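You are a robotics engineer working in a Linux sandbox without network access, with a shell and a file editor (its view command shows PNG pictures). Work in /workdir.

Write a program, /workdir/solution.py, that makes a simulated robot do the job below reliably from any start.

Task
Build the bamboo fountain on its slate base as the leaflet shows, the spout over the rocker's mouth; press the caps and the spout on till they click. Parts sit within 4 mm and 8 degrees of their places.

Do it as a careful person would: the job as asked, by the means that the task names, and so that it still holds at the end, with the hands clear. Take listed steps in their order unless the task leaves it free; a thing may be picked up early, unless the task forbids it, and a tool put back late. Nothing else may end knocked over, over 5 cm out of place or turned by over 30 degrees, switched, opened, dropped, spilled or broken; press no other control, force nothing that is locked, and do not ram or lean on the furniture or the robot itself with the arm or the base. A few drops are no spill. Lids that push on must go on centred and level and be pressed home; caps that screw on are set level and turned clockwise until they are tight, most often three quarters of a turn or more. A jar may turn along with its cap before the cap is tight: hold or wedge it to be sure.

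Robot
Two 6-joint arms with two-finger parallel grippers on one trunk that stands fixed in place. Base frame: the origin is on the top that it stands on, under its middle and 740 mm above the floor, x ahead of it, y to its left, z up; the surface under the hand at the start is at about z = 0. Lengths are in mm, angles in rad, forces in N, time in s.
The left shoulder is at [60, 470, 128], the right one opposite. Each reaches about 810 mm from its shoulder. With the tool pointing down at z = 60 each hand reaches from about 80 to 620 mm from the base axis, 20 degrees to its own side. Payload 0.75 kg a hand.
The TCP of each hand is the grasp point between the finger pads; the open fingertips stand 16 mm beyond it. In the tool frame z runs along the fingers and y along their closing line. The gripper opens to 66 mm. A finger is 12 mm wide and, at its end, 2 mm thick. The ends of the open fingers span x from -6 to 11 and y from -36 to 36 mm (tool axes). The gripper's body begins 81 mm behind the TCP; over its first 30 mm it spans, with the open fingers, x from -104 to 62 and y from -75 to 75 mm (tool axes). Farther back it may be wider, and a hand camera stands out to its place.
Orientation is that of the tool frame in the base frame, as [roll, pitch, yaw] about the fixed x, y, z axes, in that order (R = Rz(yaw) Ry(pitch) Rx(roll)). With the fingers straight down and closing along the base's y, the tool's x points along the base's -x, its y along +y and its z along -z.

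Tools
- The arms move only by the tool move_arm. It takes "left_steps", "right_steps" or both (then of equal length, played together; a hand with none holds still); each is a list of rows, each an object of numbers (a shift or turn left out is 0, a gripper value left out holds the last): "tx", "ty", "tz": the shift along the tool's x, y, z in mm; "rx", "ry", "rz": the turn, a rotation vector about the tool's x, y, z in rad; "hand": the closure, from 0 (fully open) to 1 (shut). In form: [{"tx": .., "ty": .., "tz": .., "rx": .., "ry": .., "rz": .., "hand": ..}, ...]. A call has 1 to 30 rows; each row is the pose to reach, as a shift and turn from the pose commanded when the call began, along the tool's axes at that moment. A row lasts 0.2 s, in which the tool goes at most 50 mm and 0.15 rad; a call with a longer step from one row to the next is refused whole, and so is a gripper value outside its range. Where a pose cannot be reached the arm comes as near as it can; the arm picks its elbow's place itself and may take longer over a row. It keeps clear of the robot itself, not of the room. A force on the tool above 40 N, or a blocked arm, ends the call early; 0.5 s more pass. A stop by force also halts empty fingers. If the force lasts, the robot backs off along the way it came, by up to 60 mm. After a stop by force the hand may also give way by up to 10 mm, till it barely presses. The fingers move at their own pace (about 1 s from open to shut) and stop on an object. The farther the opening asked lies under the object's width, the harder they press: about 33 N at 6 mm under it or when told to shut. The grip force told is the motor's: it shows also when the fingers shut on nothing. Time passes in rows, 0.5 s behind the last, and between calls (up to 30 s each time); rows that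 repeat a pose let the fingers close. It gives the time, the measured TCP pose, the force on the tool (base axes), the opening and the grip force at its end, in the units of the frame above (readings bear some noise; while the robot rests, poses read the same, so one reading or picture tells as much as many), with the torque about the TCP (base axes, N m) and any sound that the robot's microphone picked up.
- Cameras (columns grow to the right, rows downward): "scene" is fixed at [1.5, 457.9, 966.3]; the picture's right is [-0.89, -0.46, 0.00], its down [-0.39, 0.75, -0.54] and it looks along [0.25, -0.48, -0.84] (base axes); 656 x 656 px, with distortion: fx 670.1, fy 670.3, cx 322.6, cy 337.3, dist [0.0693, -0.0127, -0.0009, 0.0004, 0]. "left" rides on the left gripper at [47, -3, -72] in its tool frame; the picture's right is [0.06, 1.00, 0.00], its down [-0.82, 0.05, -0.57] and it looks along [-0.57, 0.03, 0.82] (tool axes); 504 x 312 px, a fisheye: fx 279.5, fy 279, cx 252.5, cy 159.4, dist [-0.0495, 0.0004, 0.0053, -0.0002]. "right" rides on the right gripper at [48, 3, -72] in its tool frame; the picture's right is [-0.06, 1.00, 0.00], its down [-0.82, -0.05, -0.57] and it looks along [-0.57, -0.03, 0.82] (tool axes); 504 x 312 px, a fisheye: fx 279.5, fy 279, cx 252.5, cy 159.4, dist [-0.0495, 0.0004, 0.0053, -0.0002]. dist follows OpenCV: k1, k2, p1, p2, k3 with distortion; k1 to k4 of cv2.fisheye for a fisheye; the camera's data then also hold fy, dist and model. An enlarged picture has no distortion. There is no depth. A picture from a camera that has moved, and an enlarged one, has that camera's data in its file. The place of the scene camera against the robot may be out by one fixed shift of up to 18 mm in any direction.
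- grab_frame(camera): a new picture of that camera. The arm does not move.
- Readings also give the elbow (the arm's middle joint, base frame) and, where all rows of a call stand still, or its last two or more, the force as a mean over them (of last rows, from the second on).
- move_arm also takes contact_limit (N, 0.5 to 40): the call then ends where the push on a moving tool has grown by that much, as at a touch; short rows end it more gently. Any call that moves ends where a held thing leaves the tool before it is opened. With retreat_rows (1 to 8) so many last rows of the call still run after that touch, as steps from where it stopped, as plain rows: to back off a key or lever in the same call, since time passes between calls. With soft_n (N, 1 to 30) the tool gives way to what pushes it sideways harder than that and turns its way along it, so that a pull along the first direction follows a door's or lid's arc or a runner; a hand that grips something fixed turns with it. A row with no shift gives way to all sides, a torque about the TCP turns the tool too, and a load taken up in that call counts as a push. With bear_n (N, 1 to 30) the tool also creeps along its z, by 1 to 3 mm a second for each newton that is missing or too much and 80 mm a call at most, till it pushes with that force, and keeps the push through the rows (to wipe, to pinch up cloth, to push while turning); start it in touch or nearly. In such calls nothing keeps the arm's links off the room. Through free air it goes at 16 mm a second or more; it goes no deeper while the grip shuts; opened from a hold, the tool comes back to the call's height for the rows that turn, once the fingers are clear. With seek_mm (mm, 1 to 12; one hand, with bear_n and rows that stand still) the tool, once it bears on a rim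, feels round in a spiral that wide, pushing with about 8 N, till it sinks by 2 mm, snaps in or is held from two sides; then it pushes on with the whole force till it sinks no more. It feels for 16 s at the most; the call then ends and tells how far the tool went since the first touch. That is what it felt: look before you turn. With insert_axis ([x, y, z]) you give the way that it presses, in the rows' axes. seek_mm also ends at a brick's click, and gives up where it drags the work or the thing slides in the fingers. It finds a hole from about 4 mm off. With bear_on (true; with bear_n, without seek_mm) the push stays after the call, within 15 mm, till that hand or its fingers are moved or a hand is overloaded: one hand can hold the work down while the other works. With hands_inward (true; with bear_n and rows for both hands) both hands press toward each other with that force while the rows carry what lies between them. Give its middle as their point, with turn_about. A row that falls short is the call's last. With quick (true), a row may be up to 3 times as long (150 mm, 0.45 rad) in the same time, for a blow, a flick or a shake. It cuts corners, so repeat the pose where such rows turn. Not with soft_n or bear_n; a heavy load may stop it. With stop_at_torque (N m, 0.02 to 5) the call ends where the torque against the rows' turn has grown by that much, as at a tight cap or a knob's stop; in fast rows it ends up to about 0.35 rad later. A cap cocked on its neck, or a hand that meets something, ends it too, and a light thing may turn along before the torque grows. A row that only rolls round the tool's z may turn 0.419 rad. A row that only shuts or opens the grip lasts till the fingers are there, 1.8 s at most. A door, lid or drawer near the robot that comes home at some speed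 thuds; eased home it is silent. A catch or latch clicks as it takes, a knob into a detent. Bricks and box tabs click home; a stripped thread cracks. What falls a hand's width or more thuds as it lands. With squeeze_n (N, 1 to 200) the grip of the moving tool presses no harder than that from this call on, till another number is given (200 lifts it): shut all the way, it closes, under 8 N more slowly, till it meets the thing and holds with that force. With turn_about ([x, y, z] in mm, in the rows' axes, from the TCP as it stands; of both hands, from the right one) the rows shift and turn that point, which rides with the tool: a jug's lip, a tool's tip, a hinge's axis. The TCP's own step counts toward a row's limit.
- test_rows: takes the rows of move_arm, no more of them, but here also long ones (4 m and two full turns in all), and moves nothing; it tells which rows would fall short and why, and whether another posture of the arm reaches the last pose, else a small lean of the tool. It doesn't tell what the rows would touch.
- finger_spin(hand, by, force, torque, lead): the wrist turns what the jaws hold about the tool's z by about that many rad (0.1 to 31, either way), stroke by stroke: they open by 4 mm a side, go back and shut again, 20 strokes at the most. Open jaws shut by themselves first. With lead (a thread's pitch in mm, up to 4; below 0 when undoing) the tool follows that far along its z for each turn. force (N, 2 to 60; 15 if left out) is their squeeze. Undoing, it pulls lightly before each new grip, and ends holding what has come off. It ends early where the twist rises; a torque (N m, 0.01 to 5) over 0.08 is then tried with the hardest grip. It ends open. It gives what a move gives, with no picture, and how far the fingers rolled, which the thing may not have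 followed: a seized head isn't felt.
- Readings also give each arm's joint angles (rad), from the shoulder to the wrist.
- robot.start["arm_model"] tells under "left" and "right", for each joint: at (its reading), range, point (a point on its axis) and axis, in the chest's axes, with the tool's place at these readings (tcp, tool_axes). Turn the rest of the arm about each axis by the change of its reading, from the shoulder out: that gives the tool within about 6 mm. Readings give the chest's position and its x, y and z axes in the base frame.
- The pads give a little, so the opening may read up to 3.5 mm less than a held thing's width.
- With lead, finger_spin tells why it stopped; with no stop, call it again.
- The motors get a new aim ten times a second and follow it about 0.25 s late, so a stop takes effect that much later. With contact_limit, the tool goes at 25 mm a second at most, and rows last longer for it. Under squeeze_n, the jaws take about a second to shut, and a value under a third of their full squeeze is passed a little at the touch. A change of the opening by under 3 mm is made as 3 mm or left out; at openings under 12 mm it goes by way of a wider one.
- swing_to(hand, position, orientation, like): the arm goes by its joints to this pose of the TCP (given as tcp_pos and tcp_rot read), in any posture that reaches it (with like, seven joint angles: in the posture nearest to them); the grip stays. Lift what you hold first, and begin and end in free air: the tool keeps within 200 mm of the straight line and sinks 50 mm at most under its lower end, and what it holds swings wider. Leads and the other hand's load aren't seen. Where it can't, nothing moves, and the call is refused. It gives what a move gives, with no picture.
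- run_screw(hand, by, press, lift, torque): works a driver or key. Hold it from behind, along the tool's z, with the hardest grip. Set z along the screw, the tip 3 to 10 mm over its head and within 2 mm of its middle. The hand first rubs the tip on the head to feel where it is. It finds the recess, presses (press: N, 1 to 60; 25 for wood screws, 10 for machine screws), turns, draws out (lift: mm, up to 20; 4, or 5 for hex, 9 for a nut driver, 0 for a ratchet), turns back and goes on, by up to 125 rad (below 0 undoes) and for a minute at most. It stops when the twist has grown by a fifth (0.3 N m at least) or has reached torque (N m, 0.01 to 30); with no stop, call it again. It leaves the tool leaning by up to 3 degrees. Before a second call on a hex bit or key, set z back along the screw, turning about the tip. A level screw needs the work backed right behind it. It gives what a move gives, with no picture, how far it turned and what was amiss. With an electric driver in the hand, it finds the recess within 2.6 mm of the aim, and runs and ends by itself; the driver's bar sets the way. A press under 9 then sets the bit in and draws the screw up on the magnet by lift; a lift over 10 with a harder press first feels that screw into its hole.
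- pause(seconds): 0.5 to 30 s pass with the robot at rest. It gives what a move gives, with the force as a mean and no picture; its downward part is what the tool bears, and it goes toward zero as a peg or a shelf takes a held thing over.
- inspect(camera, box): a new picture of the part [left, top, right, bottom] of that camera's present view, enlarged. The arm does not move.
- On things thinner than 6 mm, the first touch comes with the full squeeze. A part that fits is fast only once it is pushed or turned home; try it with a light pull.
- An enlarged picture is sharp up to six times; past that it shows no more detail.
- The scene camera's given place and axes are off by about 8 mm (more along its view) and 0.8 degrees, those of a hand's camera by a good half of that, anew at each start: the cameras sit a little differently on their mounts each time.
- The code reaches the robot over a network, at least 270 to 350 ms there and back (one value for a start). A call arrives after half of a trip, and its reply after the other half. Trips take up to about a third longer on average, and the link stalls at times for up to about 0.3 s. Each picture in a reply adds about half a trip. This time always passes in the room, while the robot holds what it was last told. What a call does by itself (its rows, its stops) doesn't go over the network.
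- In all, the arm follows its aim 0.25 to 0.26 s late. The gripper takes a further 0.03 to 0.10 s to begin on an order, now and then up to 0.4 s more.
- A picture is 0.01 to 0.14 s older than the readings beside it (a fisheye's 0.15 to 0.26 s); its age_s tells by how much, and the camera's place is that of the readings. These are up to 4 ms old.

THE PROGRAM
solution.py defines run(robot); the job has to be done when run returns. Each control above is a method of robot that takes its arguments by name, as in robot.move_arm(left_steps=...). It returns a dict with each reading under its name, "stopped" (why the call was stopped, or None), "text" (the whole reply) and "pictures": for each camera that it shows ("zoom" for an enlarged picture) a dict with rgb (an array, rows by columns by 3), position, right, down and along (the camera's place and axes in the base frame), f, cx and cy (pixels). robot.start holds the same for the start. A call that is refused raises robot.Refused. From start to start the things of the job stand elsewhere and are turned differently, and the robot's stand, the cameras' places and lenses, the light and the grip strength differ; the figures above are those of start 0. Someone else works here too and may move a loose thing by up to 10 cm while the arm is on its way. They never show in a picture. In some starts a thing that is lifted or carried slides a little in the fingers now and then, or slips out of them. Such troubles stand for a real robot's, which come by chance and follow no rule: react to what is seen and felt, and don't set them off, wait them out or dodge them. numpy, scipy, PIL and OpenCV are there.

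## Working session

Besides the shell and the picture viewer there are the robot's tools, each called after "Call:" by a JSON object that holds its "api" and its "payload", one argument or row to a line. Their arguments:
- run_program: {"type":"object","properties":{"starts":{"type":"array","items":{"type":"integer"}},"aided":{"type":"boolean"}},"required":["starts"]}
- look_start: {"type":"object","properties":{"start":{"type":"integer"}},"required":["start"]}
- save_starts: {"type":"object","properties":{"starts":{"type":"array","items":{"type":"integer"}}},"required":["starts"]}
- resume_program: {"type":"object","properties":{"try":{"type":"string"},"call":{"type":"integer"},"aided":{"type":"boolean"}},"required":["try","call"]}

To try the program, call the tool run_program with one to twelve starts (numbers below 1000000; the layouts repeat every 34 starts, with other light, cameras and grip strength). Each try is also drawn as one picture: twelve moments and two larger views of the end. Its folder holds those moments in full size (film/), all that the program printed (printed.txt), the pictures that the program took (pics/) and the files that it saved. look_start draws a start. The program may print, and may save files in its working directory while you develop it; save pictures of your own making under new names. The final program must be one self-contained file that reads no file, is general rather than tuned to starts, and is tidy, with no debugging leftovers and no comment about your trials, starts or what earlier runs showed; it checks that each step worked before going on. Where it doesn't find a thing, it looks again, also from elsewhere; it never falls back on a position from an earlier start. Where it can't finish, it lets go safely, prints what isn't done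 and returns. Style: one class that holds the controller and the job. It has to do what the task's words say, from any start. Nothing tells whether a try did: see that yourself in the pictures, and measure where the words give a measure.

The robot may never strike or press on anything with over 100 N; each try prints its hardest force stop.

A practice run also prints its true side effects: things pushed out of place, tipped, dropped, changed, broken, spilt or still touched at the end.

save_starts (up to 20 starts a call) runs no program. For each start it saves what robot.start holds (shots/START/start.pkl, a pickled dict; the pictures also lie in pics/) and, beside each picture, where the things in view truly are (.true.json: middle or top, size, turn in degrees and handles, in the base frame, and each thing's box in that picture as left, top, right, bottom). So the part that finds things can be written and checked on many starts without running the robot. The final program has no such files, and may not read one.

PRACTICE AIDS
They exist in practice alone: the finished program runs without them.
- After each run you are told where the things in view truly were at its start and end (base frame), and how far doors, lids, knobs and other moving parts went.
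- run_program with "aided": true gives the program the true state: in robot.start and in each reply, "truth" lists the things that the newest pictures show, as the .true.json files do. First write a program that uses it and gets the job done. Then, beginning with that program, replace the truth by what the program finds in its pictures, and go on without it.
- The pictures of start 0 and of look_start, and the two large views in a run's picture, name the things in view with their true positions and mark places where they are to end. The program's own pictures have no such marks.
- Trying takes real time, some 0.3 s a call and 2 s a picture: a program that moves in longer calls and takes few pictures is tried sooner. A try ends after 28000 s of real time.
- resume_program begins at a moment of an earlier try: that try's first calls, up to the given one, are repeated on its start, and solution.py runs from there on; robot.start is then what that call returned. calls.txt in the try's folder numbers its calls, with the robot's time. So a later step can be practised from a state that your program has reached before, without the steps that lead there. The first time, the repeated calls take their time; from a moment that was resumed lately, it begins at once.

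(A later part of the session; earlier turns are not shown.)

View /workdir/tmp/a.png

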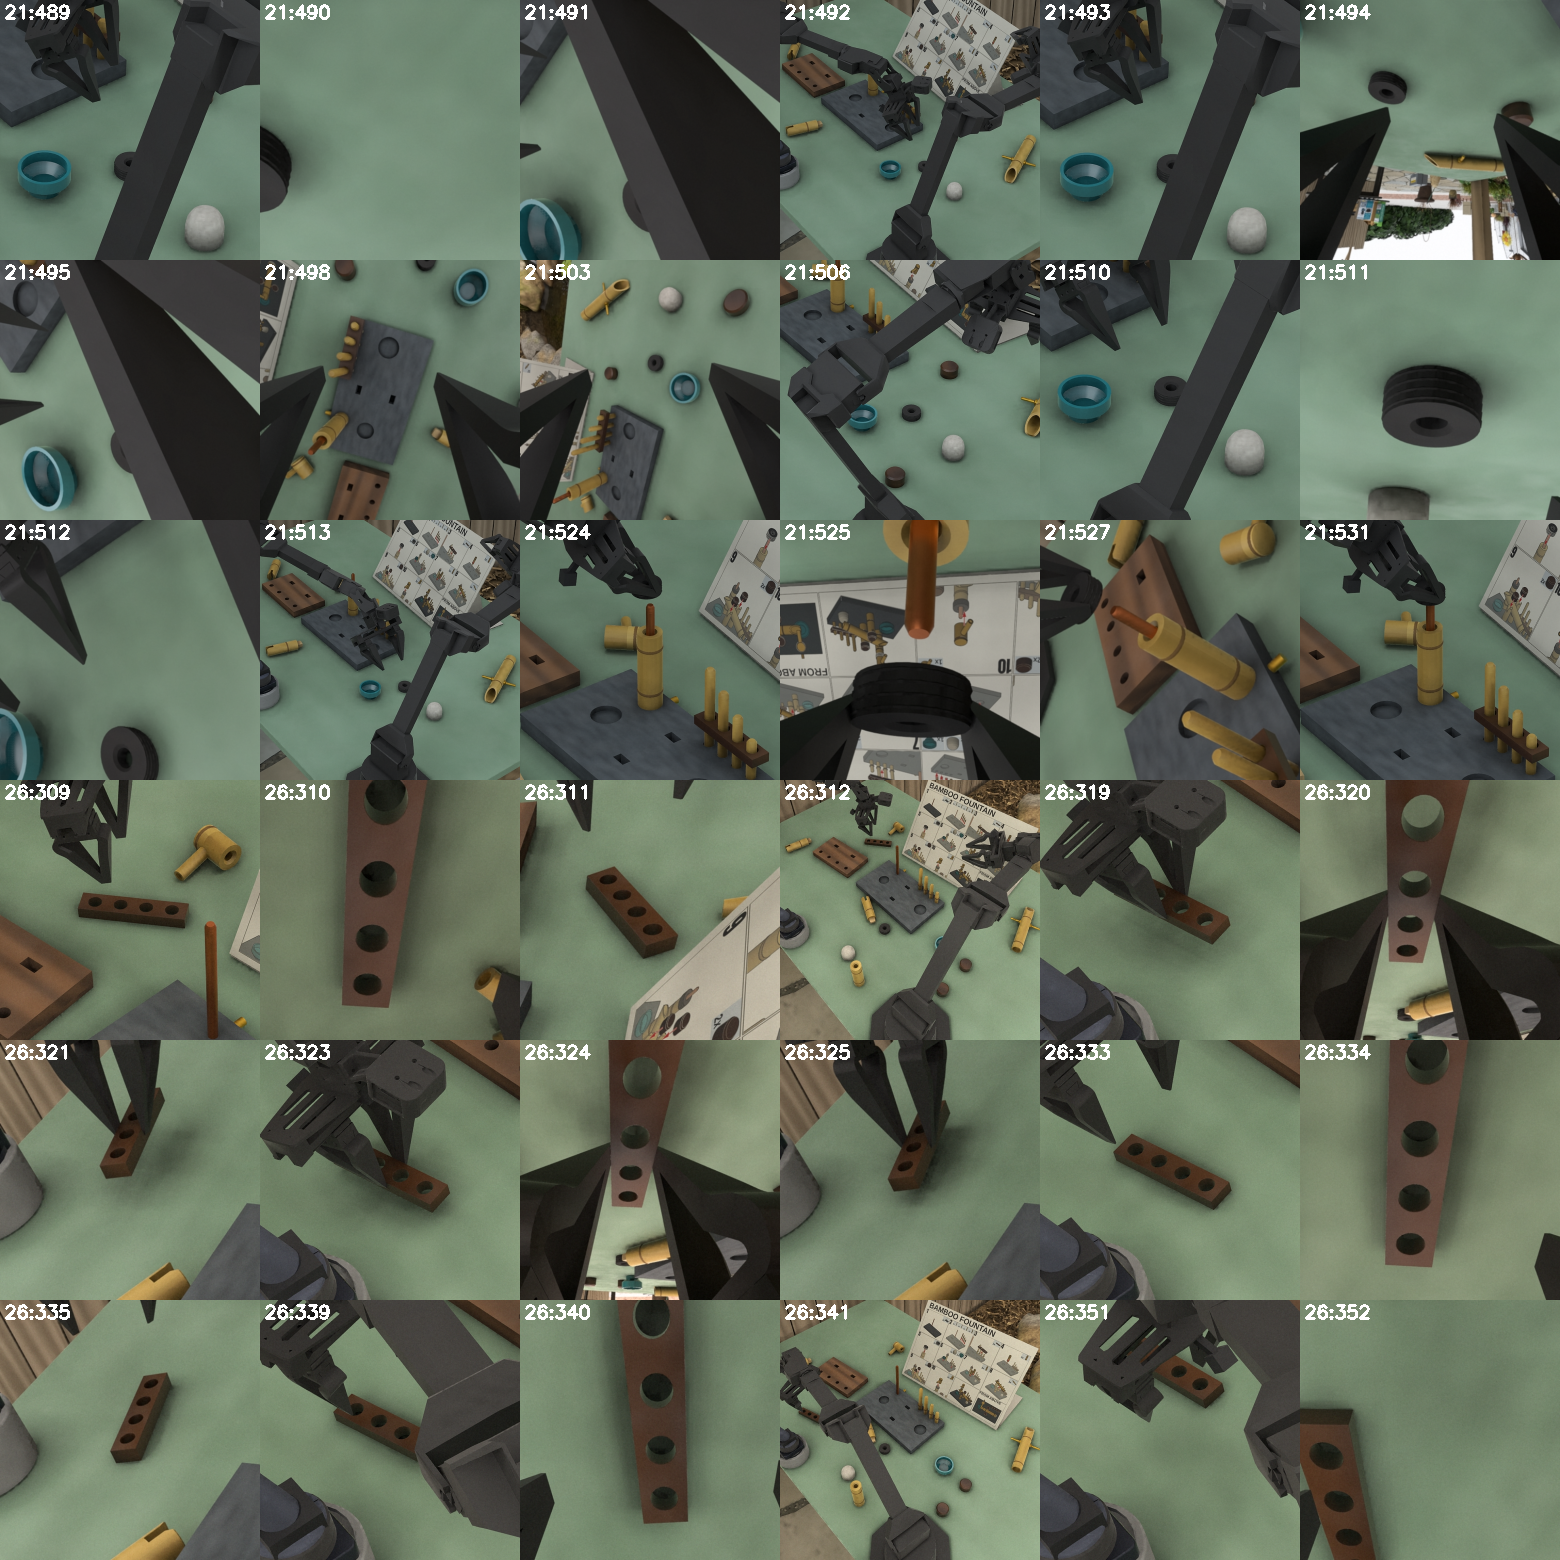

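Call:
{"api": "run_program", "payload": {
  "starts": [32,33,54,57,59,60,62,63,65,66,67,97],
  "aided": false
}}

```text
start 32: the program ran to its end; ended at 1627 s after 890 calls; force stops 0; side effects: none; picture: runs/023_start32/film.png
truly, at the start (base frame, mm): catch bowl middle [137.0, 44.0, 15.0], turned 93.0 degrees; knocking stone middle [431.0, -452.0, 18.0], turned -148.0 degrees; forked post middle [157.0, 149.0, 14.0], turned -169.0 degrees; forked post middle [445.0, 197.0, 14.0], turned -90.0 degrees; bamboo rocker middle [387.0, -249.0, 15.0], turned -82.0 degrees; bamboo column middle [186.0, -217.0, 50.0], turned -26.0 degrees; corded collar middle [205.0, -416.0, 7.0], turned 19.0 degrees; short cane middle [490.0, 79.0, 33.0], turned 136.0 degrees; medium cane middle [279.0, 371.0, 48.0], turned -64.0 degrees; long cane middle [299.0, 329.0, 57.0], turned -64.0 degrees; longest cane middle [259.0, 412.0, 66.0], turned -64.0 degrees; fence rail middle [189.0, 250.0, 6.0], turned 83.0 degrees; post cap middle [120.0, -90.0, 11.0], turned 90.0 degrees; post cap middle [205.0, -319.0, 11.0], turned -175.0 degrees; bamboo spout middle [481.0, 279.0, 12.0], turned -29.0 degrees; bamboo holder middle [321.0, 365.0, 11.0], turned -64.0 degrees
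truly, at the end (base frame, mm): catch bowl middle [300.0, 107.0, 30.0], turned -147.0 degrees; knocking stone middle [300.0, -72.0, 33.0], turned -114.0 degrees; forked post middle [336.0, 25.0, 59.0], turned 90.0 degrees; forked post middle [264.0, 25.0, 59.0], turned 90.0 degrees; bamboo rocker middle [301.0, 12.0, 90.0], turned -90.0 degrees; bamboo column middle [356.0, 95.0, 72.0], turned -25.0 degrees; corded collar middle [356.0, 97.0, 129.0], turned -85.0 degrees; short cane middle [362.0, -88.0, 39.0], turned 131.0 degrees; medium cane middle [362.0, -62.0, 48.0], turned -74.0 degrees; long cane middle [362.0, -36.0, 57.0], turned -101.0 degrees; longest cane middle [362.0, -10.0, 66.0], turned -91.0 degrees; fence rail middle [361.0, -49.0, 53.0], turned 90.0 degrees; post cap middle [336.0, 25.0, 113.0], turned 152.0 degrees; post cap middle [264.0, 25.0, 113.0], turned 134.0 degrees; bamboo spout middle [336.0, 95.0, 157.0], turned -88.0 degrees; bamboo holder middle [321.0, 365.0, 11.0], turned -64.0 degrees
Setback: the left arm stopped: stopped in row 9 (left hand): the held thing left the tool; the commanded pose is now the measured one
Setback: the left arm stopped: stopped in row 5 (left hand): the held thing left the tool; the commanded pose is now the measured one
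The fountain is built.

start 33: the program ran to its end; ended at 1946 s after 1038 calls; force stops 0; side effects: none; picture: runs/023_start33/film.png
truly, at the start (base frame, mm): catch bowl middle [103.0, -282.0, 15.0], turned 28.0 degrees; knocking stone middle [197.0, -79.0, 18.0], turned -127.0 degrees; forked post middle [285.0, 214.0, 36.0], turned 173.0 degrees; forked post middle [162.0, 276.0, 14.0], turned 57.0 degrees; bamboo rocker middle [486.0, -237.0, 15.0], turned 90.0 degrees; bamboo column middle [320.0, -102.0, 50.0], turned -147.0 degrees; corded collar middle [228.0, -203.0, 7.0], turned 27.0 degrees; short cane middle [431.0, 251.0, 33.0], turned -104.0 degrees; medium cane middle [285.0, 393.0, 48.0], turned -90.0 degrees; long cane middle [285.0, 347.0, 57.0], turned -90.0 degrees; longest cane middle [285.0, 439.0, 66.0], turned -90.0 degrees; fence rail middle [613.0, 289.0, 6.0], turned 82.0 degrees; post cap middle [323.0, -187.0, 11.0], turned 46.0 degrees; post cap middle [236.0, -307.0, 11.0], turned -153.0 degrees; bamboo spout middle [495.0, 172.0, 12.0], turned 82.0 degrees; slate base middle [357.0, 80.0, 80.0], turned -90.0 degrees
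truly, at the end (base frame, mm): catch bowl middle [351.0, 158.0, 30.0], turned -166.0 degrees; knocking stone middle [350.0, -23.0, 33.0], turned -167.0 degrees; forked post middle [314.0, 74.0, 59.0], turned -91.0 degrees; forked post middle [387.0, 75.0, 59.0], turned 90.0 degrees; bamboo rocker middle [351.0, 62.0, 90.0], turned -90.0 degrees; bamboo column middle [407.0, 146.0, 72.0], turned -135.0 degrees; corded collar middle [407.0, 146.0, 129.0], turned 56.0 degrees; short cane middle [412.0, -38.0, 39.0], turned -135.0 degrees; medium cane middle [412.0, -12.0, 48.0], turned -63.0 degrees; long cane middle [412.0, 14.0, 57.0], turned -136.0 degrees; longest cane middle [412.0, 40.0, 66.0], turned -138.0 degrees; fence rail middle [413.0, 1.0, 53.0], turned 90.0 degrees; post cap middle [387.0, 75.0, 113.0], turned -60.0 degrees; post cap middle [314.0, 74.0, 113.0], turned 143.0 degrees; bamboo spout middle [386.0, 146.0, 157.0], turned -90.0 degrees; bamboo holder middle [320.0, 370.0, 11.0], turned -90.0 degrees
Setback: the right arm stopped: stopped in row 4 (right hand): the held thing left the tool; the commanded pose is now the measured one
Setback: the right arm stopped: stopped in row 7 (right hand): the held thing left the tool; the commanded pose is now the measured one
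The fountain is built.

start 54: the program ran to its end; ended at 1437 s after 819 calls; force stops 0; side effects: none; picture: runs/023_start54/film.png
truly, at the start (base frame, mm): catch bowl middle [323.0, -375.0, 15.0], turned 132.0 degrees; knocking stone middle [412.0, -382.0, 18.0], turned -136.0 degrees; forked post middle [191.0, 285.0, 14.0], turned 83.0 degrees; forked post middle [500.0, 81.0, 14.0], turned 94.0 degrees; bamboo rocker middle [156.0, -296.0, 15.0], turned 107.0 degrees; bamboo column middle [445.0, -464.0, 50.0], turned -137.0 degrees; corded collar middle [447.0, -300.0, 7.0], turned 103.0 degrees; short cane middle [381.0, 307.0, 33.0], turned -74.0 degrees; medium cane middle [308.0, 182.0, 48.0], turned -95.0 degrees; long cane middle [305.0, 136.0, 57.0], turned -95.0 degrees; longest cane middle [312.0, 228.0, 66.0], turned -95.0 degrees; fence rail middle [554.0, 206.0, 6.0], turned -180.0 degrees; post cap middle [411.0, -534.0, 11.0], turned -104.0 degrees; post cap middle [303.0, -504.0, 11.0], turned -49.0 degrees; bamboo spout middle [182.0, -79.0, 12.0], turned 119.0 degrees; slate base middle [357.0, -120.0, 80.0], turned -90.0 degrees
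truly, at the end (base frame, mm): catch bowl middle [350.0, -41.0, 30.0], turned 136.0 degrees; knocking stone middle [350.0, -222.0, 33.0], turned -117.0 degrees; forked post middle [315.0, -125.0, 59.0], turned 90.0 degrees; forked post middle [386.0, -125.0, 59.0], turned 90.0 degrees; bamboo rocker middle [350.0, -137.0, 90.0], turned -90.0 degrees; bamboo column middle [406.0, -54.0, 72.0], turned -80.0 degrees; corded collar middle [407.0, -54.0, 129.0], turned 104.0 degrees; short cane middle [412.0, -238.0, 39.0], turned -151.0 degrees; medium cane middle [412.0, -212.0, 48.0], turned 116.0 degrees; long cane middle [412.0, -186.0, 57.0], turned -119.0 degrees; longest cane middle [412.0, -160.0, 66.0], turned 14.0 degrees; fence rail middle [412.0, -199.0, 53.0], turned 90.0 degrees; post cap middle [315.0, -125.0, 113.0], turned -26.0 degrees; post cap middle [387.0, -124.0, 114.0], turned -36.0 degrees; bamboo spout middle [386.0, -54.0, 157.0], turned -91.0 degrees; bamboo holder middle [341.0, 156.0, 11.0], turned -95.0 degrees
The fountain is built.

start 57: the program ran to its end; ended at 1373 s after 762 calls; force stops 0; side effects: none; picture: runs/023_start57/film.png
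truly, at the start (base frame, mm): catch bowl middle [378.0, -95.0, 15.0], turned -166.0 degrees; knocking stone middle [237.0, -121.0, 18.0], turned -98.0 degrees; forked post middle [499.0, 421.0, 14.0], turned 143.0 degrees; forked post middle [401.0, 571.0, 14.0], turned 29.0 degrees; bamboo rocker middle [524.0, -220.0, 15.0], turned 166.0 degrees; bamboo column middle [114.0, -260.0, 50.0], turned 24.0 degrees; corded collar middle [171.0, -5.0, 7.0], turned 179.0 degrees; short cane middle [189.0, 273.0, 33.0], turned -4.0 degrees; medium cane middle [235.0, 443.0, 48.0], turned -90.0 degrees; long cane middle [235.0, 397.0, 57.0], turned -90.0 degrees; longest cane middle [238.0, 483.0, 66.0], turned -95.0 degrees; fence rail middle [146.0, 294.0, 6.0], turned 97.0 degrees; post cap middle [132.0, -84.0, 11.0], turned 23.0 degrees; post cap middle [299.0, -79.0, 11.0], turned -108.0 degrees; bamboo spout middle [393.0, 375.0, 12.0], turned 8.0 degrees; bamboo holder middle [270.0, 420.0, 11.0], turned -90.0 degrees
truly, at the end (base frame, mm): catch bowl middle [301.0, 207.0, 30.0], turned -121.0 degrees; knocking stone middle [300.0, 28.0, 33.0], turned -146.0 degrees; forked post middle [336.0, 124.0, 59.0], turned 89.0 degrees; forked post middle [265.0, 124.0, 59.0], turned 90.0 degrees; bamboo rocker middle [301.0, 112.0, 90.0], turned -90.0 degrees; bamboo column middle [356.0, 195.0, 72.0], turned -175.0 degrees; corded collar middle [357.0, 195.0, 129.0], turned -117.0 degrees; short cane middle [362.0, 12.0, 39.0], turned -4.0 degrees; medium cane middle [362.0, 38.0, 48.0], turned -45.0 degrees; long cane middle [362.0, 64.0, 57.0], turned -124.0 degrees; longest cane middle [362.0, 90.0, 66.0], turned -60.0 degrees; fence rail middle [361.0,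 51.0, 53.0], turned 90.0 degrees; post cap middle [265.0, 124.0, 113.0], turned 86.0 degrees; post cap middle [336.0, 124.0, 113.0], turned -81.0 degrees; bamboo spout middle [336.0, 196.0, 157.0], turned -91.0 degrees; bamboo holder middle [270.0, 420.0, 11.0], turned -90.0 degrees
Setback: no free way for the right arm
Setback: no free way for the right arm
The fountain is built.

start 59: the program ran to its end; ended at 1487 s after 812 calls; force stops 0; side effects: none; picture: runs/023_start59/film.png
truly, at the start (base frame, mm): catch bowl middle [494.0, 66.0, 15.0], turned -79.0 degrees; knocking stone middle [285.0, -130.0, 18.0], turned 114.0 degrees; forked post middle [179.0, 165.0, 14.0], turned 114.0 degrees; forked post middle [166.0, 67.0, 14.0], turned 74.0 degrees; bamboo rocker middle [453.0, -319.0, 15.0], turned -10.0 degrees; bamboo column middle [374.0, -115.0, 50.0], turned 112.0 degrees; corded collar middle [310.0, -216.0, 7.0], turned -10.0 degrees; short cane middle [353.0, 266.0, 33.0], turned -49.0 degrees; medium cane middle [357.0, 425.0, 48.0], turned -77.0 degrees; long cane middle [367.0, 381.0, 57.0], turned -77.0 degrees; longest cane middle [347.0, 470.0, 66.0], turned -77.0 degrees; fence rail middle [145.0, 286.0, 6.0], turned -67.0 degrees; post cap middle [296.0, -414.0, 11.0], turned -129.0 degrees; post cap middle [204.0, -231.0, 11.0], turned 32.0 degrees; bamboo spout middle [247.0, 458.0, 12.0], turned 178.0 degrees; slate base middle [357.0, 80.0, 80.0], turned -90.0 degrees
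truly, at the end (base frame, mm): catch bowl middle [351.0, 158.0, 30.0], turned -45.0 degrees; knocking stone middle [351.0, -22.0, 33.0], turned 66.0 degrees; forked post middle [314.0, 75.0, 59.0], turned 90.0 degrees; forked post middle [386.0, 75.0, 59.0], turned -89.0 degrees; bamboo rocker middle [351.0, 62.0, 90.0], turned -90.0 degrees; bamboo column middle [407.0, 146.0, 72.0], turned 133.0 degrees; corded collar middle [407.0, 146.0, 129.0], turned -120.0 degrees; short cane middle [412.0, -38.0, 39.0], turned -57.0 degrees; medium cane middle [412.0, -12.0, 48.0], turned -34.0 degrees; long cane middle [412.0, 14.0, 57.0], turned -127.0 degrees; longest cane middle [412.0, 40.0, 66.0], turned -118.0 degrees; fence rail middle [413.0, 0.0, 53.0], turned -90.0 degrees; post cap middle [314.0, 75.0, 113.0], turned -81.0 degrees; post cap middle [386.0, 75.0, 113.0], turned 150.0 degrees; bamboo spout middle [386.0, 146.0, 157.0], turned -90.0 degrees; bamboo holder middle [397.0, 411.0, 11.0], turned -77.0 degrees
The fountain is built.

start 60: the program ran to its end; ended at 1533 s after 875 calls; force stops 0; side effects: none; picture: runs/023_start60/film.png
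truly, at the start (base frame, mm): catch bowl middle [306.0, -367.0, 15.0], turned 31.0 degrees; knocking stone middle [83.0, -180.0, 18.0], turned 44.0 degrees; forked post middle [233.0, 338.0, 14.0], turned -101.0 degrees; forked post middle [230.0, -101.0, 14.0], turned 155.0 degrees; bamboo rocker middle [546.0, -497.0, 15.0], turned -162.0 degrees; bamboo column middle [53.0, -269.0, 50.0], turned -86.0 degrees; corded collar middle [222.0, -189.0, 7.0], turned -140.0 degrees; short cane middle [154.0, 2.0, 33.0], turned 152.0 degrees; medium cane middle [276.0, 190.0, 48.0], turned -83.0 degrees; long cane middle [281.0, 144.0, 57.0], turned -83.0 degrees; longest cane middle [270.0, 236.0, 66.0], turned -83.0 degrees; fence rail middle [473.0, 134.0, 6.0], turned -53.0 degrees; post cap middle [204.0, -452.0, 11.0], turned -50.0 degrees; post cap middle [309.0, -450.0, 11.0], turned 150.0 degrees; bamboo spout middle [573.0, 140.0, 12.0], turned 176.0 degrees; slate base middle [357.0, -120.0, 80.0], turned -90.0 degrees
truly, at the end (base frame, mm): catch bowl middle [350.0, -41.0, 30.0], turned 46.0 degrees; knocking stone middle [350.0, -223.0, 33.0], turned -30.0 degrees; forked post middle [315.0, -125.0, 59.0], turned 90.0 degrees; forked post middle [387.0, -125.0, 59.0], turned 90.0 degrees; bamboo rocker middle [351.0, -137.0, 90.0], turned -90.0 degrees; bamboo column middle [406.0, -53.0, 72.0], turned -134.0 degrees; corded collar middle [407.0, -54.0, 129.0], turned 174.0 degrees; short cane middle [412.0, -238.0, 39.0], turned 92.0 degrees; medium cane middle [412.0, -212.0, 48.0], turned 124.0 degrees; long cane middle [413.0, -186.0, 57.0], turned -108.0 degrees; longest cane middle [413.0, -160.0, 66.0], turned 160.0 degrees; fence rail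 middle [412.0, -199.0, 53.0], turned -90.0 degrees; post cap middle [315.0, -125.0, 114.0], turned 2.0 degrees; post cap middle [387.0, -125.0, 113.0], turned 125.0 degrees; bamboo spout middle [386.0, -54.0, 157.0], turned -90.0 degrees; slate base middle [357.0, -120.0, 80.0], turned -90.0 degrees
The fountain is built.

start 62: the program ran to its end; ended at 1310 s after 752 calls; force stops 0; side effects: none; picture: runs/023_start62/film.png
truly, at the start (base frame, mm): catch bowl middle [288.0, -186.0, 15.0], turned 174.0 degrees; knocking stone middle [389.0, -109.0, 18.0], turned -150.0 degrees; forked post middle [200.0, 501.0, 14.0], turned 41.0 degrees; forked post middle [172.0, 86.0, 14.0], turned 109.0 degrees; bamboo rocker middle [519.0, -332.0, 15.0], turned -173.0 degrees; bamboo column middle [85.0, 2.0, 50.0], turned 73.0 degrees; corded collar middle [98.0, -87.0, 7.0], turned 36.0 degrees; short cane middle [484.0, 126.0, 33.0], turned 114.0 degrees; medium cane middle [318.0, 415.0, 48.0], turned -95.0 degrees; long cane middle [313.0, 369.0, 57.0], turned -95.0 degrees; longest cane middle [322.0, 461.0, 66.0], turned -95.0 degrees; fence rail middle [470.0, 293.0, 6.0], turned -100.0 degrees; post cap middle [279.0, -369.0, 11.0], turned -73.0 degrees; post cap middle [161.0, -19.0, 11.0], turned 137.0 degrees; bamboo spout middle [83.0, 199.0, 12.0], turned 4.0 degrees; slate base middle [357.0, 80.0, 80.0], turned -90.0 degrees
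truly, at the end (base frame, mm): catch bowl middle [350.0, 159.0, 30.0], turned -70.0 degrees; knocking stone middle [350.0, -22.0, 33.0], turned -162.0 degrees; forked post middle [315.0, 74.0, 59.0], turned 90.0 degrees; forked post middle [386.0, 75.0, 59.0], turned 90.0 degrees; bamboo rocker middle [352.0, 62.0, 90.0], turned -90.0 degrees; bamboo column middle [407.0, 146.0, 72.0], turned 172.0 degrees; corded collar middle [407.0, 145.0, 129.0], turned 88.0 degrees; short cane middle [412.0, -38.0, 39.0], turned 107.0 degrees; medium cane middle [412.0, -12.0, 48.0], turned 164.0 degrees; long cane middle [412.0, 13.0, 57.0], turned -136.0 degrees; longest cane middle [412.0, 39.0, 66.0], turned -165.0 degrees; fence rail middle [412.0, 0.0, 53.0], turned -90.0 degrees; post cap middle [315.0, 74.0, 113.0], turned -53.0 degrees; post cap middle [386.0, 75.0, 113.0], turned 162.0 degrees; bamboo spout middle [386.0, 145.0, 157.0], turned -89.0 degrees; bamboo holder middle [350.0, 389.0, 11.0], turned -95.0 degrees
The fountain is built.

start 63: the program ran to its end; ended at 1422 s after 794 calls; force stops 0; side effects: none; picture: runs/023_start63/film.png
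truly, at the start (base frame, mm): catch bowl middle [129.0, -109.0, 15.0], turned -124.0 degrees; knocking stone middle [230.0, -159.0, 18.0], turned -71.0 degrees; forked post middle [98.0, 323.0, 14.0], turned -94.0 degrees; forked post middle [56.0, 167.0, 14.0], turned 86.0 degrees; bamboo rocker middle [452.0, -229.0, 15.0], turned 94.0 degrees; bamboo column middle [329.0, -242.0, 50.0], turned 105.0 degrees; corded collar middle [341.0, -157.0, 7.0], turned -177.0 degrees; short cane middle [484.0, 240.0, 33.0], turned -57.0 degrees; medium cane middle [217.0, 341.0, 48.0], turned -93.0 degrees; long cane middle [214.0, 295.0, 57.0], turned -93.0 degrees; longest cane middle [219.0, 387.0, 66.0], turned -93.0 degrees; fence rail middle [393.0, 264.0, 6.0], turned -26.0 degrees; post cap middle [323.0, -334.0, 11.0], turned 101.0 degrees; post cap middle [53.0, -127.0, 11.0], turned -82.0 degrees; bamboo spout middle [433.0, 480.0, 12.0], turned 103.0 degrees; slate base middle [307.0, 30.0, 80.0], turned -90.0 degrees
truly, at the end (base frame, mm): catch bowl middle [299.0, 109.0, 30.0], turned -6.0 degrees; knocking stone middle [301.0, -72.0, 33.0], turned -139.0 degrees; forked post middle [264.0, 25.0, 59.0], turned 90.0 degrees; forked post middle [336.0, 25.0, 59.0], turned 90.0 degrees; bamboo rocker middle [301.0, 13.0, 90.0], turned -90.0 degrees; bamboo column middle [357.0, 96.0, 72.0], turned -138.0 degrees; corded collar middle [356.0, 96.0, 129.0], turned 171.0 degrees; short cane middle [362.0, -88.0, 39.0], turned -87.0 degrees; medium cane middle [362.0, -62.0, 48.0], turned -73.0 degrees; long cane middle [362.0, -36.0, 57.0], turned -108.0 degrees; longest cane middle [362.0, -10.0, 66.0], turned -100.0 degrees; fence rail middle [362.0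, -49.0, 53.0], turned -90.0 degrees; post cap middle [264.0, 25.0, 113.0], turned 114.0 degrees; post cap middle [336.0, 25.0, 113.0], turned -29.0 degrees; bamboo spout middle [336.0, 96.0, 157.0], turned -90.0 degrees; bamboo holder middle [250.0, 316.0, 11.0], turned -93.0 degrees
The fountain is built.

start 65: the program ran to its end; ended at 1350 s after 772 calls; force stops 0; side effects: none; picture: runs/023_start65/film.png
truly, at the start (base frame, mm): catch bowl middle [207.0, -165.0, 15.0], turned -129.0 degrees; knocking stone middle [165.0, -55.0, 18.0], turned -35.0 degrees; forked post middle [233.0, 157.0, 14.0], turned -172.0 degrees; forked post middle [189.0, 278.0, 14.0], turned 44.0 degrees; bamboo rocker middle [400.0, -232.0, 15.0], turned -5.0 degrees; bamboo column middle [281.0, -395.0, 50.0], turned 6.0 degrees; corded collar middle [358.0, -135.0, 7.0], turned -155.0 degrees; short cane middle [169.0, 55.0, 33.0], turned -24.0 degrees; medium cane middle [345.0, 446.0, 48.0], turned -105.0 degrees; long cane middle [333.0, 401.0, 57.0], turned -105.0 degrees; longest cane middle [356.0, 490.0, 66.0], turned -105.0 degrees; fence rail middle [475.0, 274.0, 6.0], turned -7.0 degrees; post cap middle [220.0, 16.0, 11.0], turned 6.0 degrees; post cap middle [201.0, -250.0, 11.0], turned 2.0 degrees; bamboo spout middle [576.0, 417.0, 12.0], turned 43.0 degrees; slate base middle [357.0, 80.0, 80.0], turned -90.0 degrees
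truly, at the end (base frame, mm): catch bowl middle [351.0, 157.0, 30.0], turned -85.0 degrees; knocking stone middle [351.0, -23.0, 33.0], turned -67.0 degrees; forked post middle [387.0, 74.0, 59.0], turned 90.0 degrees; forked post middle [314.0, 75.0, 59.0], turned 89.0 degrees; bamboo rocker middle [351.0, 63.0, 90.0], turned -91.0 degrees; bamboo column middle [406.0, 145.0, 72.0], turned 144.0 degrees; corded collar middle [407.0, 146.0, 129.0], turned -141.0 degrees; short cane middle [412.0, -38.0, 39.0], turned -62.0 degrees; medium cane middle [412.0, -12.0, 48.0], turned -179.0 degrees; long cane middle [412.0, 14.0, 57.0], turned 176.0 degrees; longest cane middle [412.0, 40.0, 66.0], turned -162.0 degrees; fence rail middle [411.0, 0.0, 53.0], turned -90.0 degrees; post cap middle [387.0, 74.0, 114.0], turned 39.0 degrees; post cap middle [314.0, 75.0, 113.0], turned -85.0 degrees; bamboo spout middle [386.0, 146.0, 157.0], turned -90.0 degrees; bamboo holder middle [373.0, 414.0, 11.0], turned -105.0 degrees
The fountain is built.

start 66: the program ran to its end; ended at 1724 s after 896 calls; force stops 0; side effects: none; picture: runs/023_start66/film.png
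truly, at the start (base frame, mm): catch bowl middle [137.0, 44.0, 15.0], turned 93.0 degrees; knocking stone middle [431.0, -452.0, 18.0], turned -148.0 degrees; forked post middle [157.0, 149.0, 14.0], turned -169.0 degrees; forked post middle [445.0, 197.0, 14.0], turned -90.0 degrees; bamboo rocker middle [387.0, -249.0, 15.0], turned -82.0 degrees; bamboo column middle [186.0, -217.0, 50.0], turned -26.0 degrees; corded collar middle [205.0, -416.0, 7.0], turned 19.0 degrees; short cane middle [490.0, 79.0, 33.0], turned 136.0 degrees; medium cane middle [279.0, 371.0, 48.0], turned -64.0 degrees; long cane middle [299.0, 329.0, 57.0], turned -64.0 degrees; longest cane middle [259.0, 412.0, 66.0], turned -64.0 degrees; fence rail middle [189.0, 250.0, 6.0], turned 83.0 degrees; post cap middle [120.0, -90.0, 11.0], turned 90.0 degrees; post cap middle [205.0, -319.0, 11.0], turned -175.0 degrees; bamboo spout middle [481.0, 279.0, 12.0], turned -29.0 degrees; slate base middle [307.0, 30.0, 80.0], turned -90.0 degrees
truly, at the end (base frame, mm): catch bowl middle [300.0, 107.0, 30.0], turned -165.0 degrees; knocking stone middle [301.0, -73.0, 33.0], turned -139.0 degrees; forked post middle [264.0, 25.0, 59.0], turned 90.0 degrees; forked post middle [336.0, 24.0, 59.0], turned 90.0 degrees; bamboo rocker middle [300.0, 12.0, 90.0], turned -91.0 degrees; bamboo column middle [356.0, 96.0, 72.0], turned 26.0 degrees; corded collar middle [356.0, 95.0, 129.0], turned -69.0 degrees; short cane middle [362.0, -88.0, 39.0], turned 122.0 degrees; medium cane middle [362.0, -62.0, 48.0], turned -64.0 degrees; long cane middle [362.0, -36.0, 57.0], turned -105.0 degrees; longest cane middle [362.0, -10.0, 66.0], turned -102.0 degrees; fence rail middle [361.0,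 -50.0, 53.0], turned 90.0 degrees; post cap middle [336.0, 24.0, 113.0], turned 89.0 degrees; post cap middle [264.0, 25.0, 113.0], turned 155.0 degrees; bamboo spout middle [336.0, 95.0, 157.0], turned -88.0 degrees; bamboo holder middle [321.0, 365.0, 11.0], turned -64.0 degrees
Setback: the right arm stopped: stopped in row 6 (right hand): the held thing left the tool; the commanded pose is now the measured one
The fountain is built.

start 67: the program ran to its end; ended at 1669 s after 917 calls; force stops 0; side effects: none; picture: runs/023_start67/film.png
truly, at the start (base frame, mm): catch bowl middle [103.0, -282.0, 15.0], turned 28.0 degrees; knocking stone middle [197.0, -79.0, 18.0], turned -127.0 degrees; forked post middle [285.0, 214.0, 36.0], turned 173.0 degrees; forked post middle [162.0, 276.0, 14.0], turned 57.0 degrees; bamboo rocker middle [486.0, -237.0, 15.0], turned 90.0 degrees; bamboo column middle [320.0, -102.0, 50.0], turned -147.0 degrees; corded collar middle [228.0, -203.0, 7.0], turned 27.0 degrees; short cane middle [431.0, 251.0, 33.0], turned -104.0 degrees; medium cane middle [285.0, 393.0, 48.0], turned -90.0 degrees; long cane middle [285.0, 347.0, 57.0], turned -90.0 degrees; longest cane middle [285.0, 439.0, 66.0], turned -90.0 degrees; fence rail middle [613.0, 289.0, 6.0], turned 82.0 degrees; post cap middle [323.0, -187.0, 11.0], turned 46.0 degrees; post cap middle [236.0, -307.0, 11.0], turned -153.0 degrees; bamboo spout middle [495.0, 172.0, 12.0], turned 82.0 degrees; slate base middle [357.0, 80.0, 80.0], turned -90.0 degrees
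truly, at the end (base frame, mm): catch bowl middle [351.0, 159.0, 30.0], turned 169.0 degrees; knocking stone middle [350.0, -23.0, 33.0], turned -149.0 degrees; forked post middle [314.0, 75.0, 59.0], turned -90.0 degrees; forked post middle [386.0, 75.0, 59.0], turned 90.0 degrees; bamboo rocker middle [351.0, 63.0, 90.0], turned -91.0 degrees; bamboo column middle [406.0, 145.0, 72.0], turned -131.0 degrees; corded collar middle [405.0, 146.0, 129.0], turned 15.0 degrees; short cane middle [412.0, -38.0, 39.0], turned -119.0 degrees; medium cane middle [413.0, -13.0, 48.0], turned -75.0 degrees; long cane middle [413.0, 14.0, 57.0], turned -103.0 degrees; longest cane middle [413.0, 40.0, 66.0], turned -139.0 degrees; fence rail middle [413.0, 0.0, 53.0], turned 90.0 degrees; post cap middle [386.0, 75.0, 113.0], turned -150.0 degrees; post cap middle [314.0, 75.0, 113.0], turned 135.0 degrees; bamboo spout middle [386.0, 146.0, 157.0], turned -90.0 degrees; bamboo holder middle [320.0, 370.0, 11.0], turned -90.0 degrees
The fountain is built.

start 97: the program ran to its end; ended at 1429 s after 805 calls; force stops 0; side effects: none; picture: runs/023_start97/film.png
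truly, at the start (base frame, mm): catch bowl middle [129.0, -109.0, 15.0], turned -124.0 degrees; knocking stone middle [230.0, -159.0, 18.0], turned -71.0 degrees; forked post middle [98.0, 323.0, 14.0], turned -94.0 degrees; forked post middle [56.0, 167.0, 14.0], turned 86.0 degrees; bamboo rocker middle [452.0, -229.0, 15.0], turned 94.0 degrees; bamboo column middle [329.0, -242.0, 50.0], turned 105.0 degrees; corded collar middle [341.0, -157.0, 7.0], turned -177.0 degrees; short cane middle [484.0, 240.0, 33.0], turned -57.0 degrees; medium cane middle [217.0, 341.0, 48.0], turned -93.0 degrees; long cane middle [214.0, 295.0, 57.0], turned -93.0 degrees; longest cane middle [219.0, 387.0, 66.0], turned -93.0 degrees; fence rail middle [393.0, 264.0, 6.0], turned -26.0 degrees; post cap middle [323.0, -334.0, 11.0], turned 101.0 degrees; post cap middle [53.0, -127.0, 11.0], turned -82.0 degrees; bamboo spout middle [433.0, 480.0, 12.0], turned 103.0 degrees; slate base middle [307.0, 30.0, 80.0], turned -90.0 degrees
truly, at the end (base frame, mm): catch bowl middle [301.0, 107.0, 30.0], turned -1.0 degrees; knocking stone middle [301.0, -72.0, 33.0], turned -86.0 degrees; forked post middle [264.0, 25.0, 59.0], turned 90.0 degrees; forked post middle [336.0, 24.0, 59.0], turned 90.0 degrees; bamboo rocker middle [302.0, 12.0, 90.0], turned -91.0 degrees; bamboo column middle [356.0, 96.0, 72.0], turned 15.0 degrees; corded collar middle [356.0, 96.0, 129.0], turned 177.0 degrees; short cane middle [362.0, -88.0, 39.0], turned -96.0 degrees; medium cane middle [362.0, -63.0, 48.0], turned -73.0 degrees; long cane middle [362.0, -36.0, 57.0], turned -100.0 degrees; longest cane middle [362.0, -10.0, 66.0], turned -139.0 degrees; fence rail middle [363.0, -49.0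, 53.0], turned -90.0 degrees; post cap middle [264.0, 25.0, 113.0], turned 120.0 degrees; post cap middle [336.0, 24.0, 113.0], turned -46.0 degrees; bamboo spout middle [336.0, 96.0, 157.0], turned -90.0 degrees; bamboo holder middle [250.0, 316.0, 11.0], turned -93.0 degrees
The fountain is built.
```

```bash
cd /workdir && cmp solution.py runs/023_start97/solution.py && cmp solution.py runs/022_start20/solution.py && echo same; grep -c "^class " solution.py; grep -n "open(\|truth\|#dev\|pickle" solution.py; python - <<'E'
import glob,cv2,numpy as np
ims=[]
for s in [32,33,54,57,59,60,62,63,65,66,67,97]:
    im=cv2.imread(sorted(glob.glob(f'runs/023_start{s}/film/*'))[-1])
    cols=np.flatnonzero(im.max((0,2))>0); im=im[:,cols[0]:cols[-1]+1]
    im=cv2.resize(im,(440,440),interpolation=cv2.INTER_CUBIC)
    cv2.putText(im,str(s),(5,22),0,0.8,(255,255,255),2); ims.append(im)
cv2.imwrite('tmp/b.png',np.vstack([np.hstack(ims[i:i+4]) for i in (0,4,8)]))
E
```

```text
same
1
```

View /workdir/tmp/b.png

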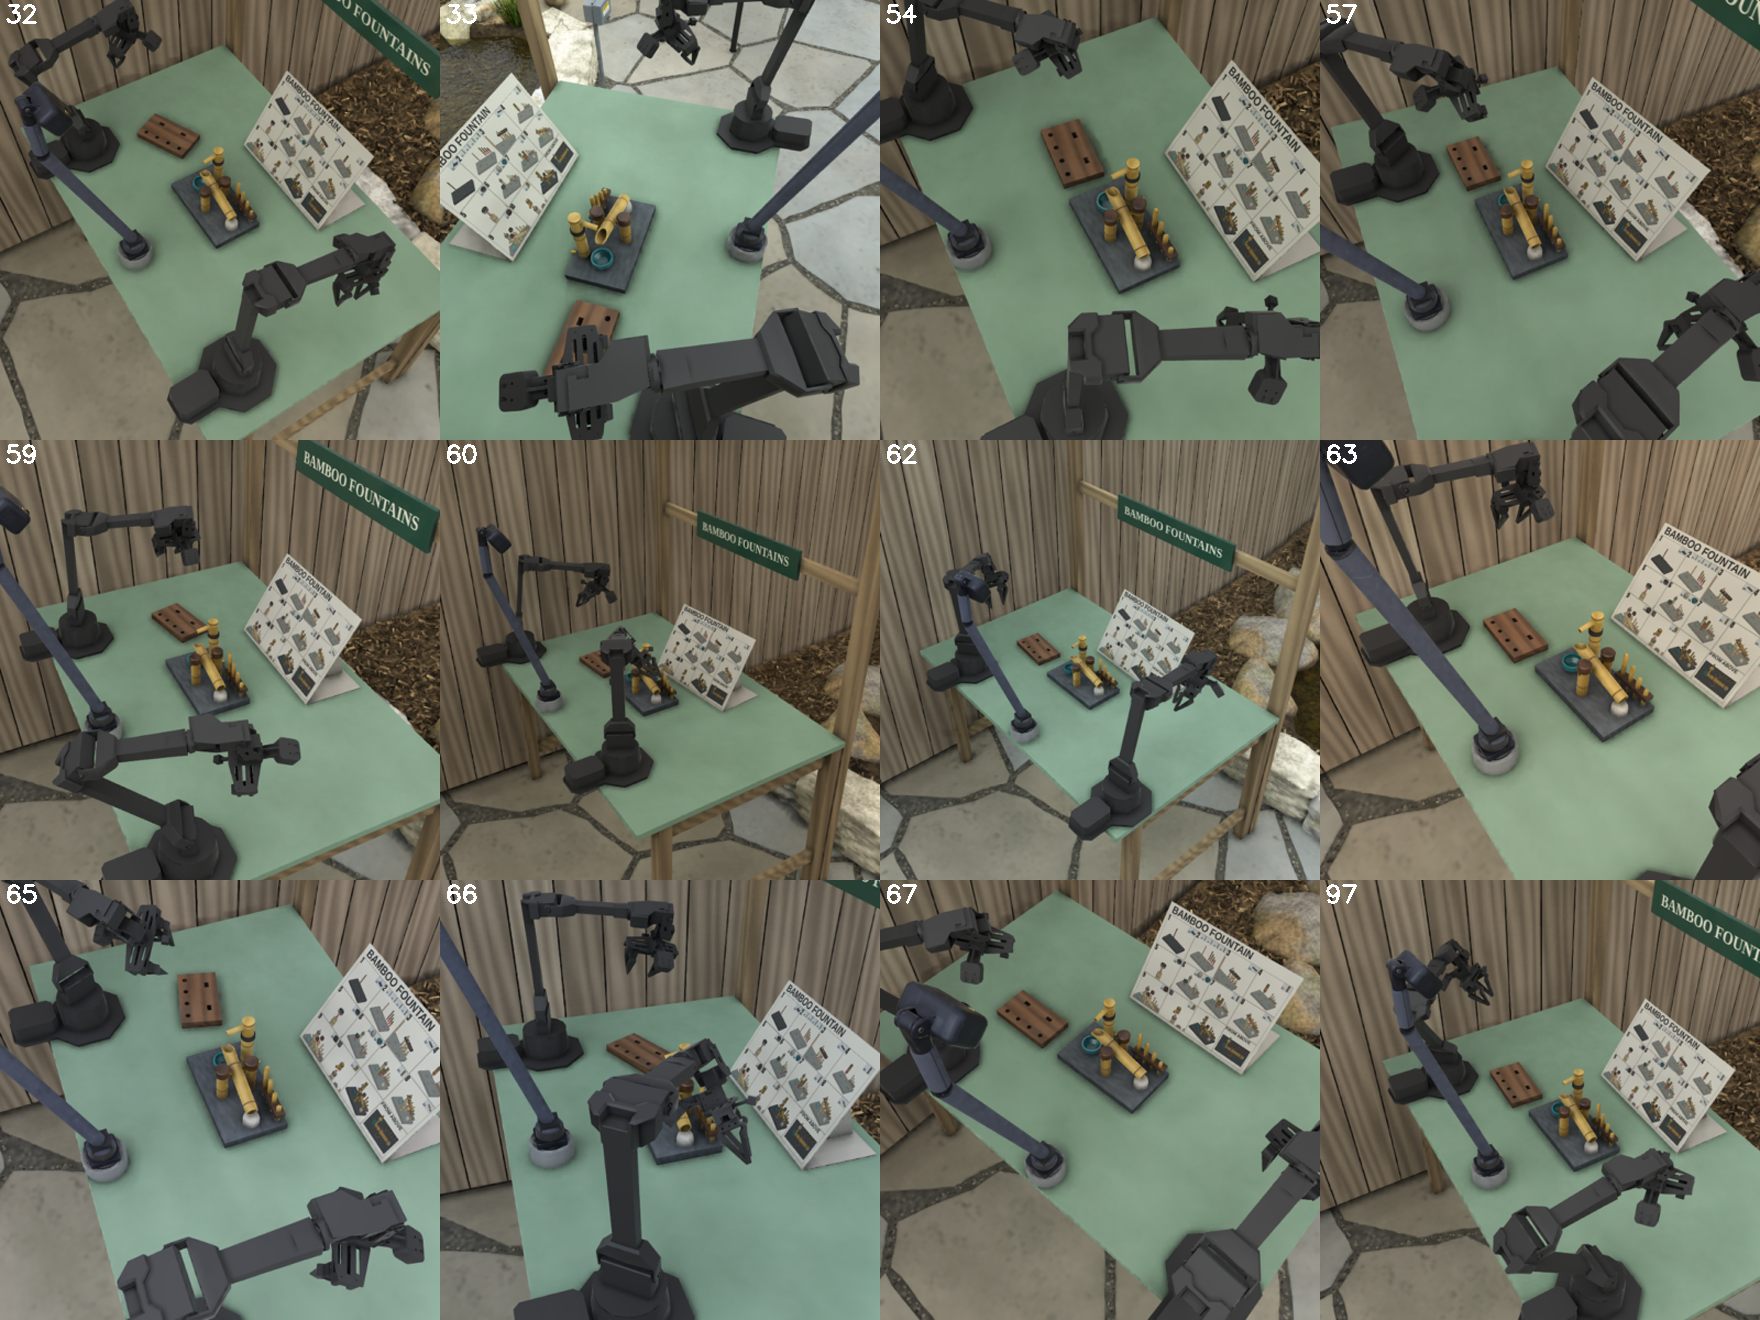

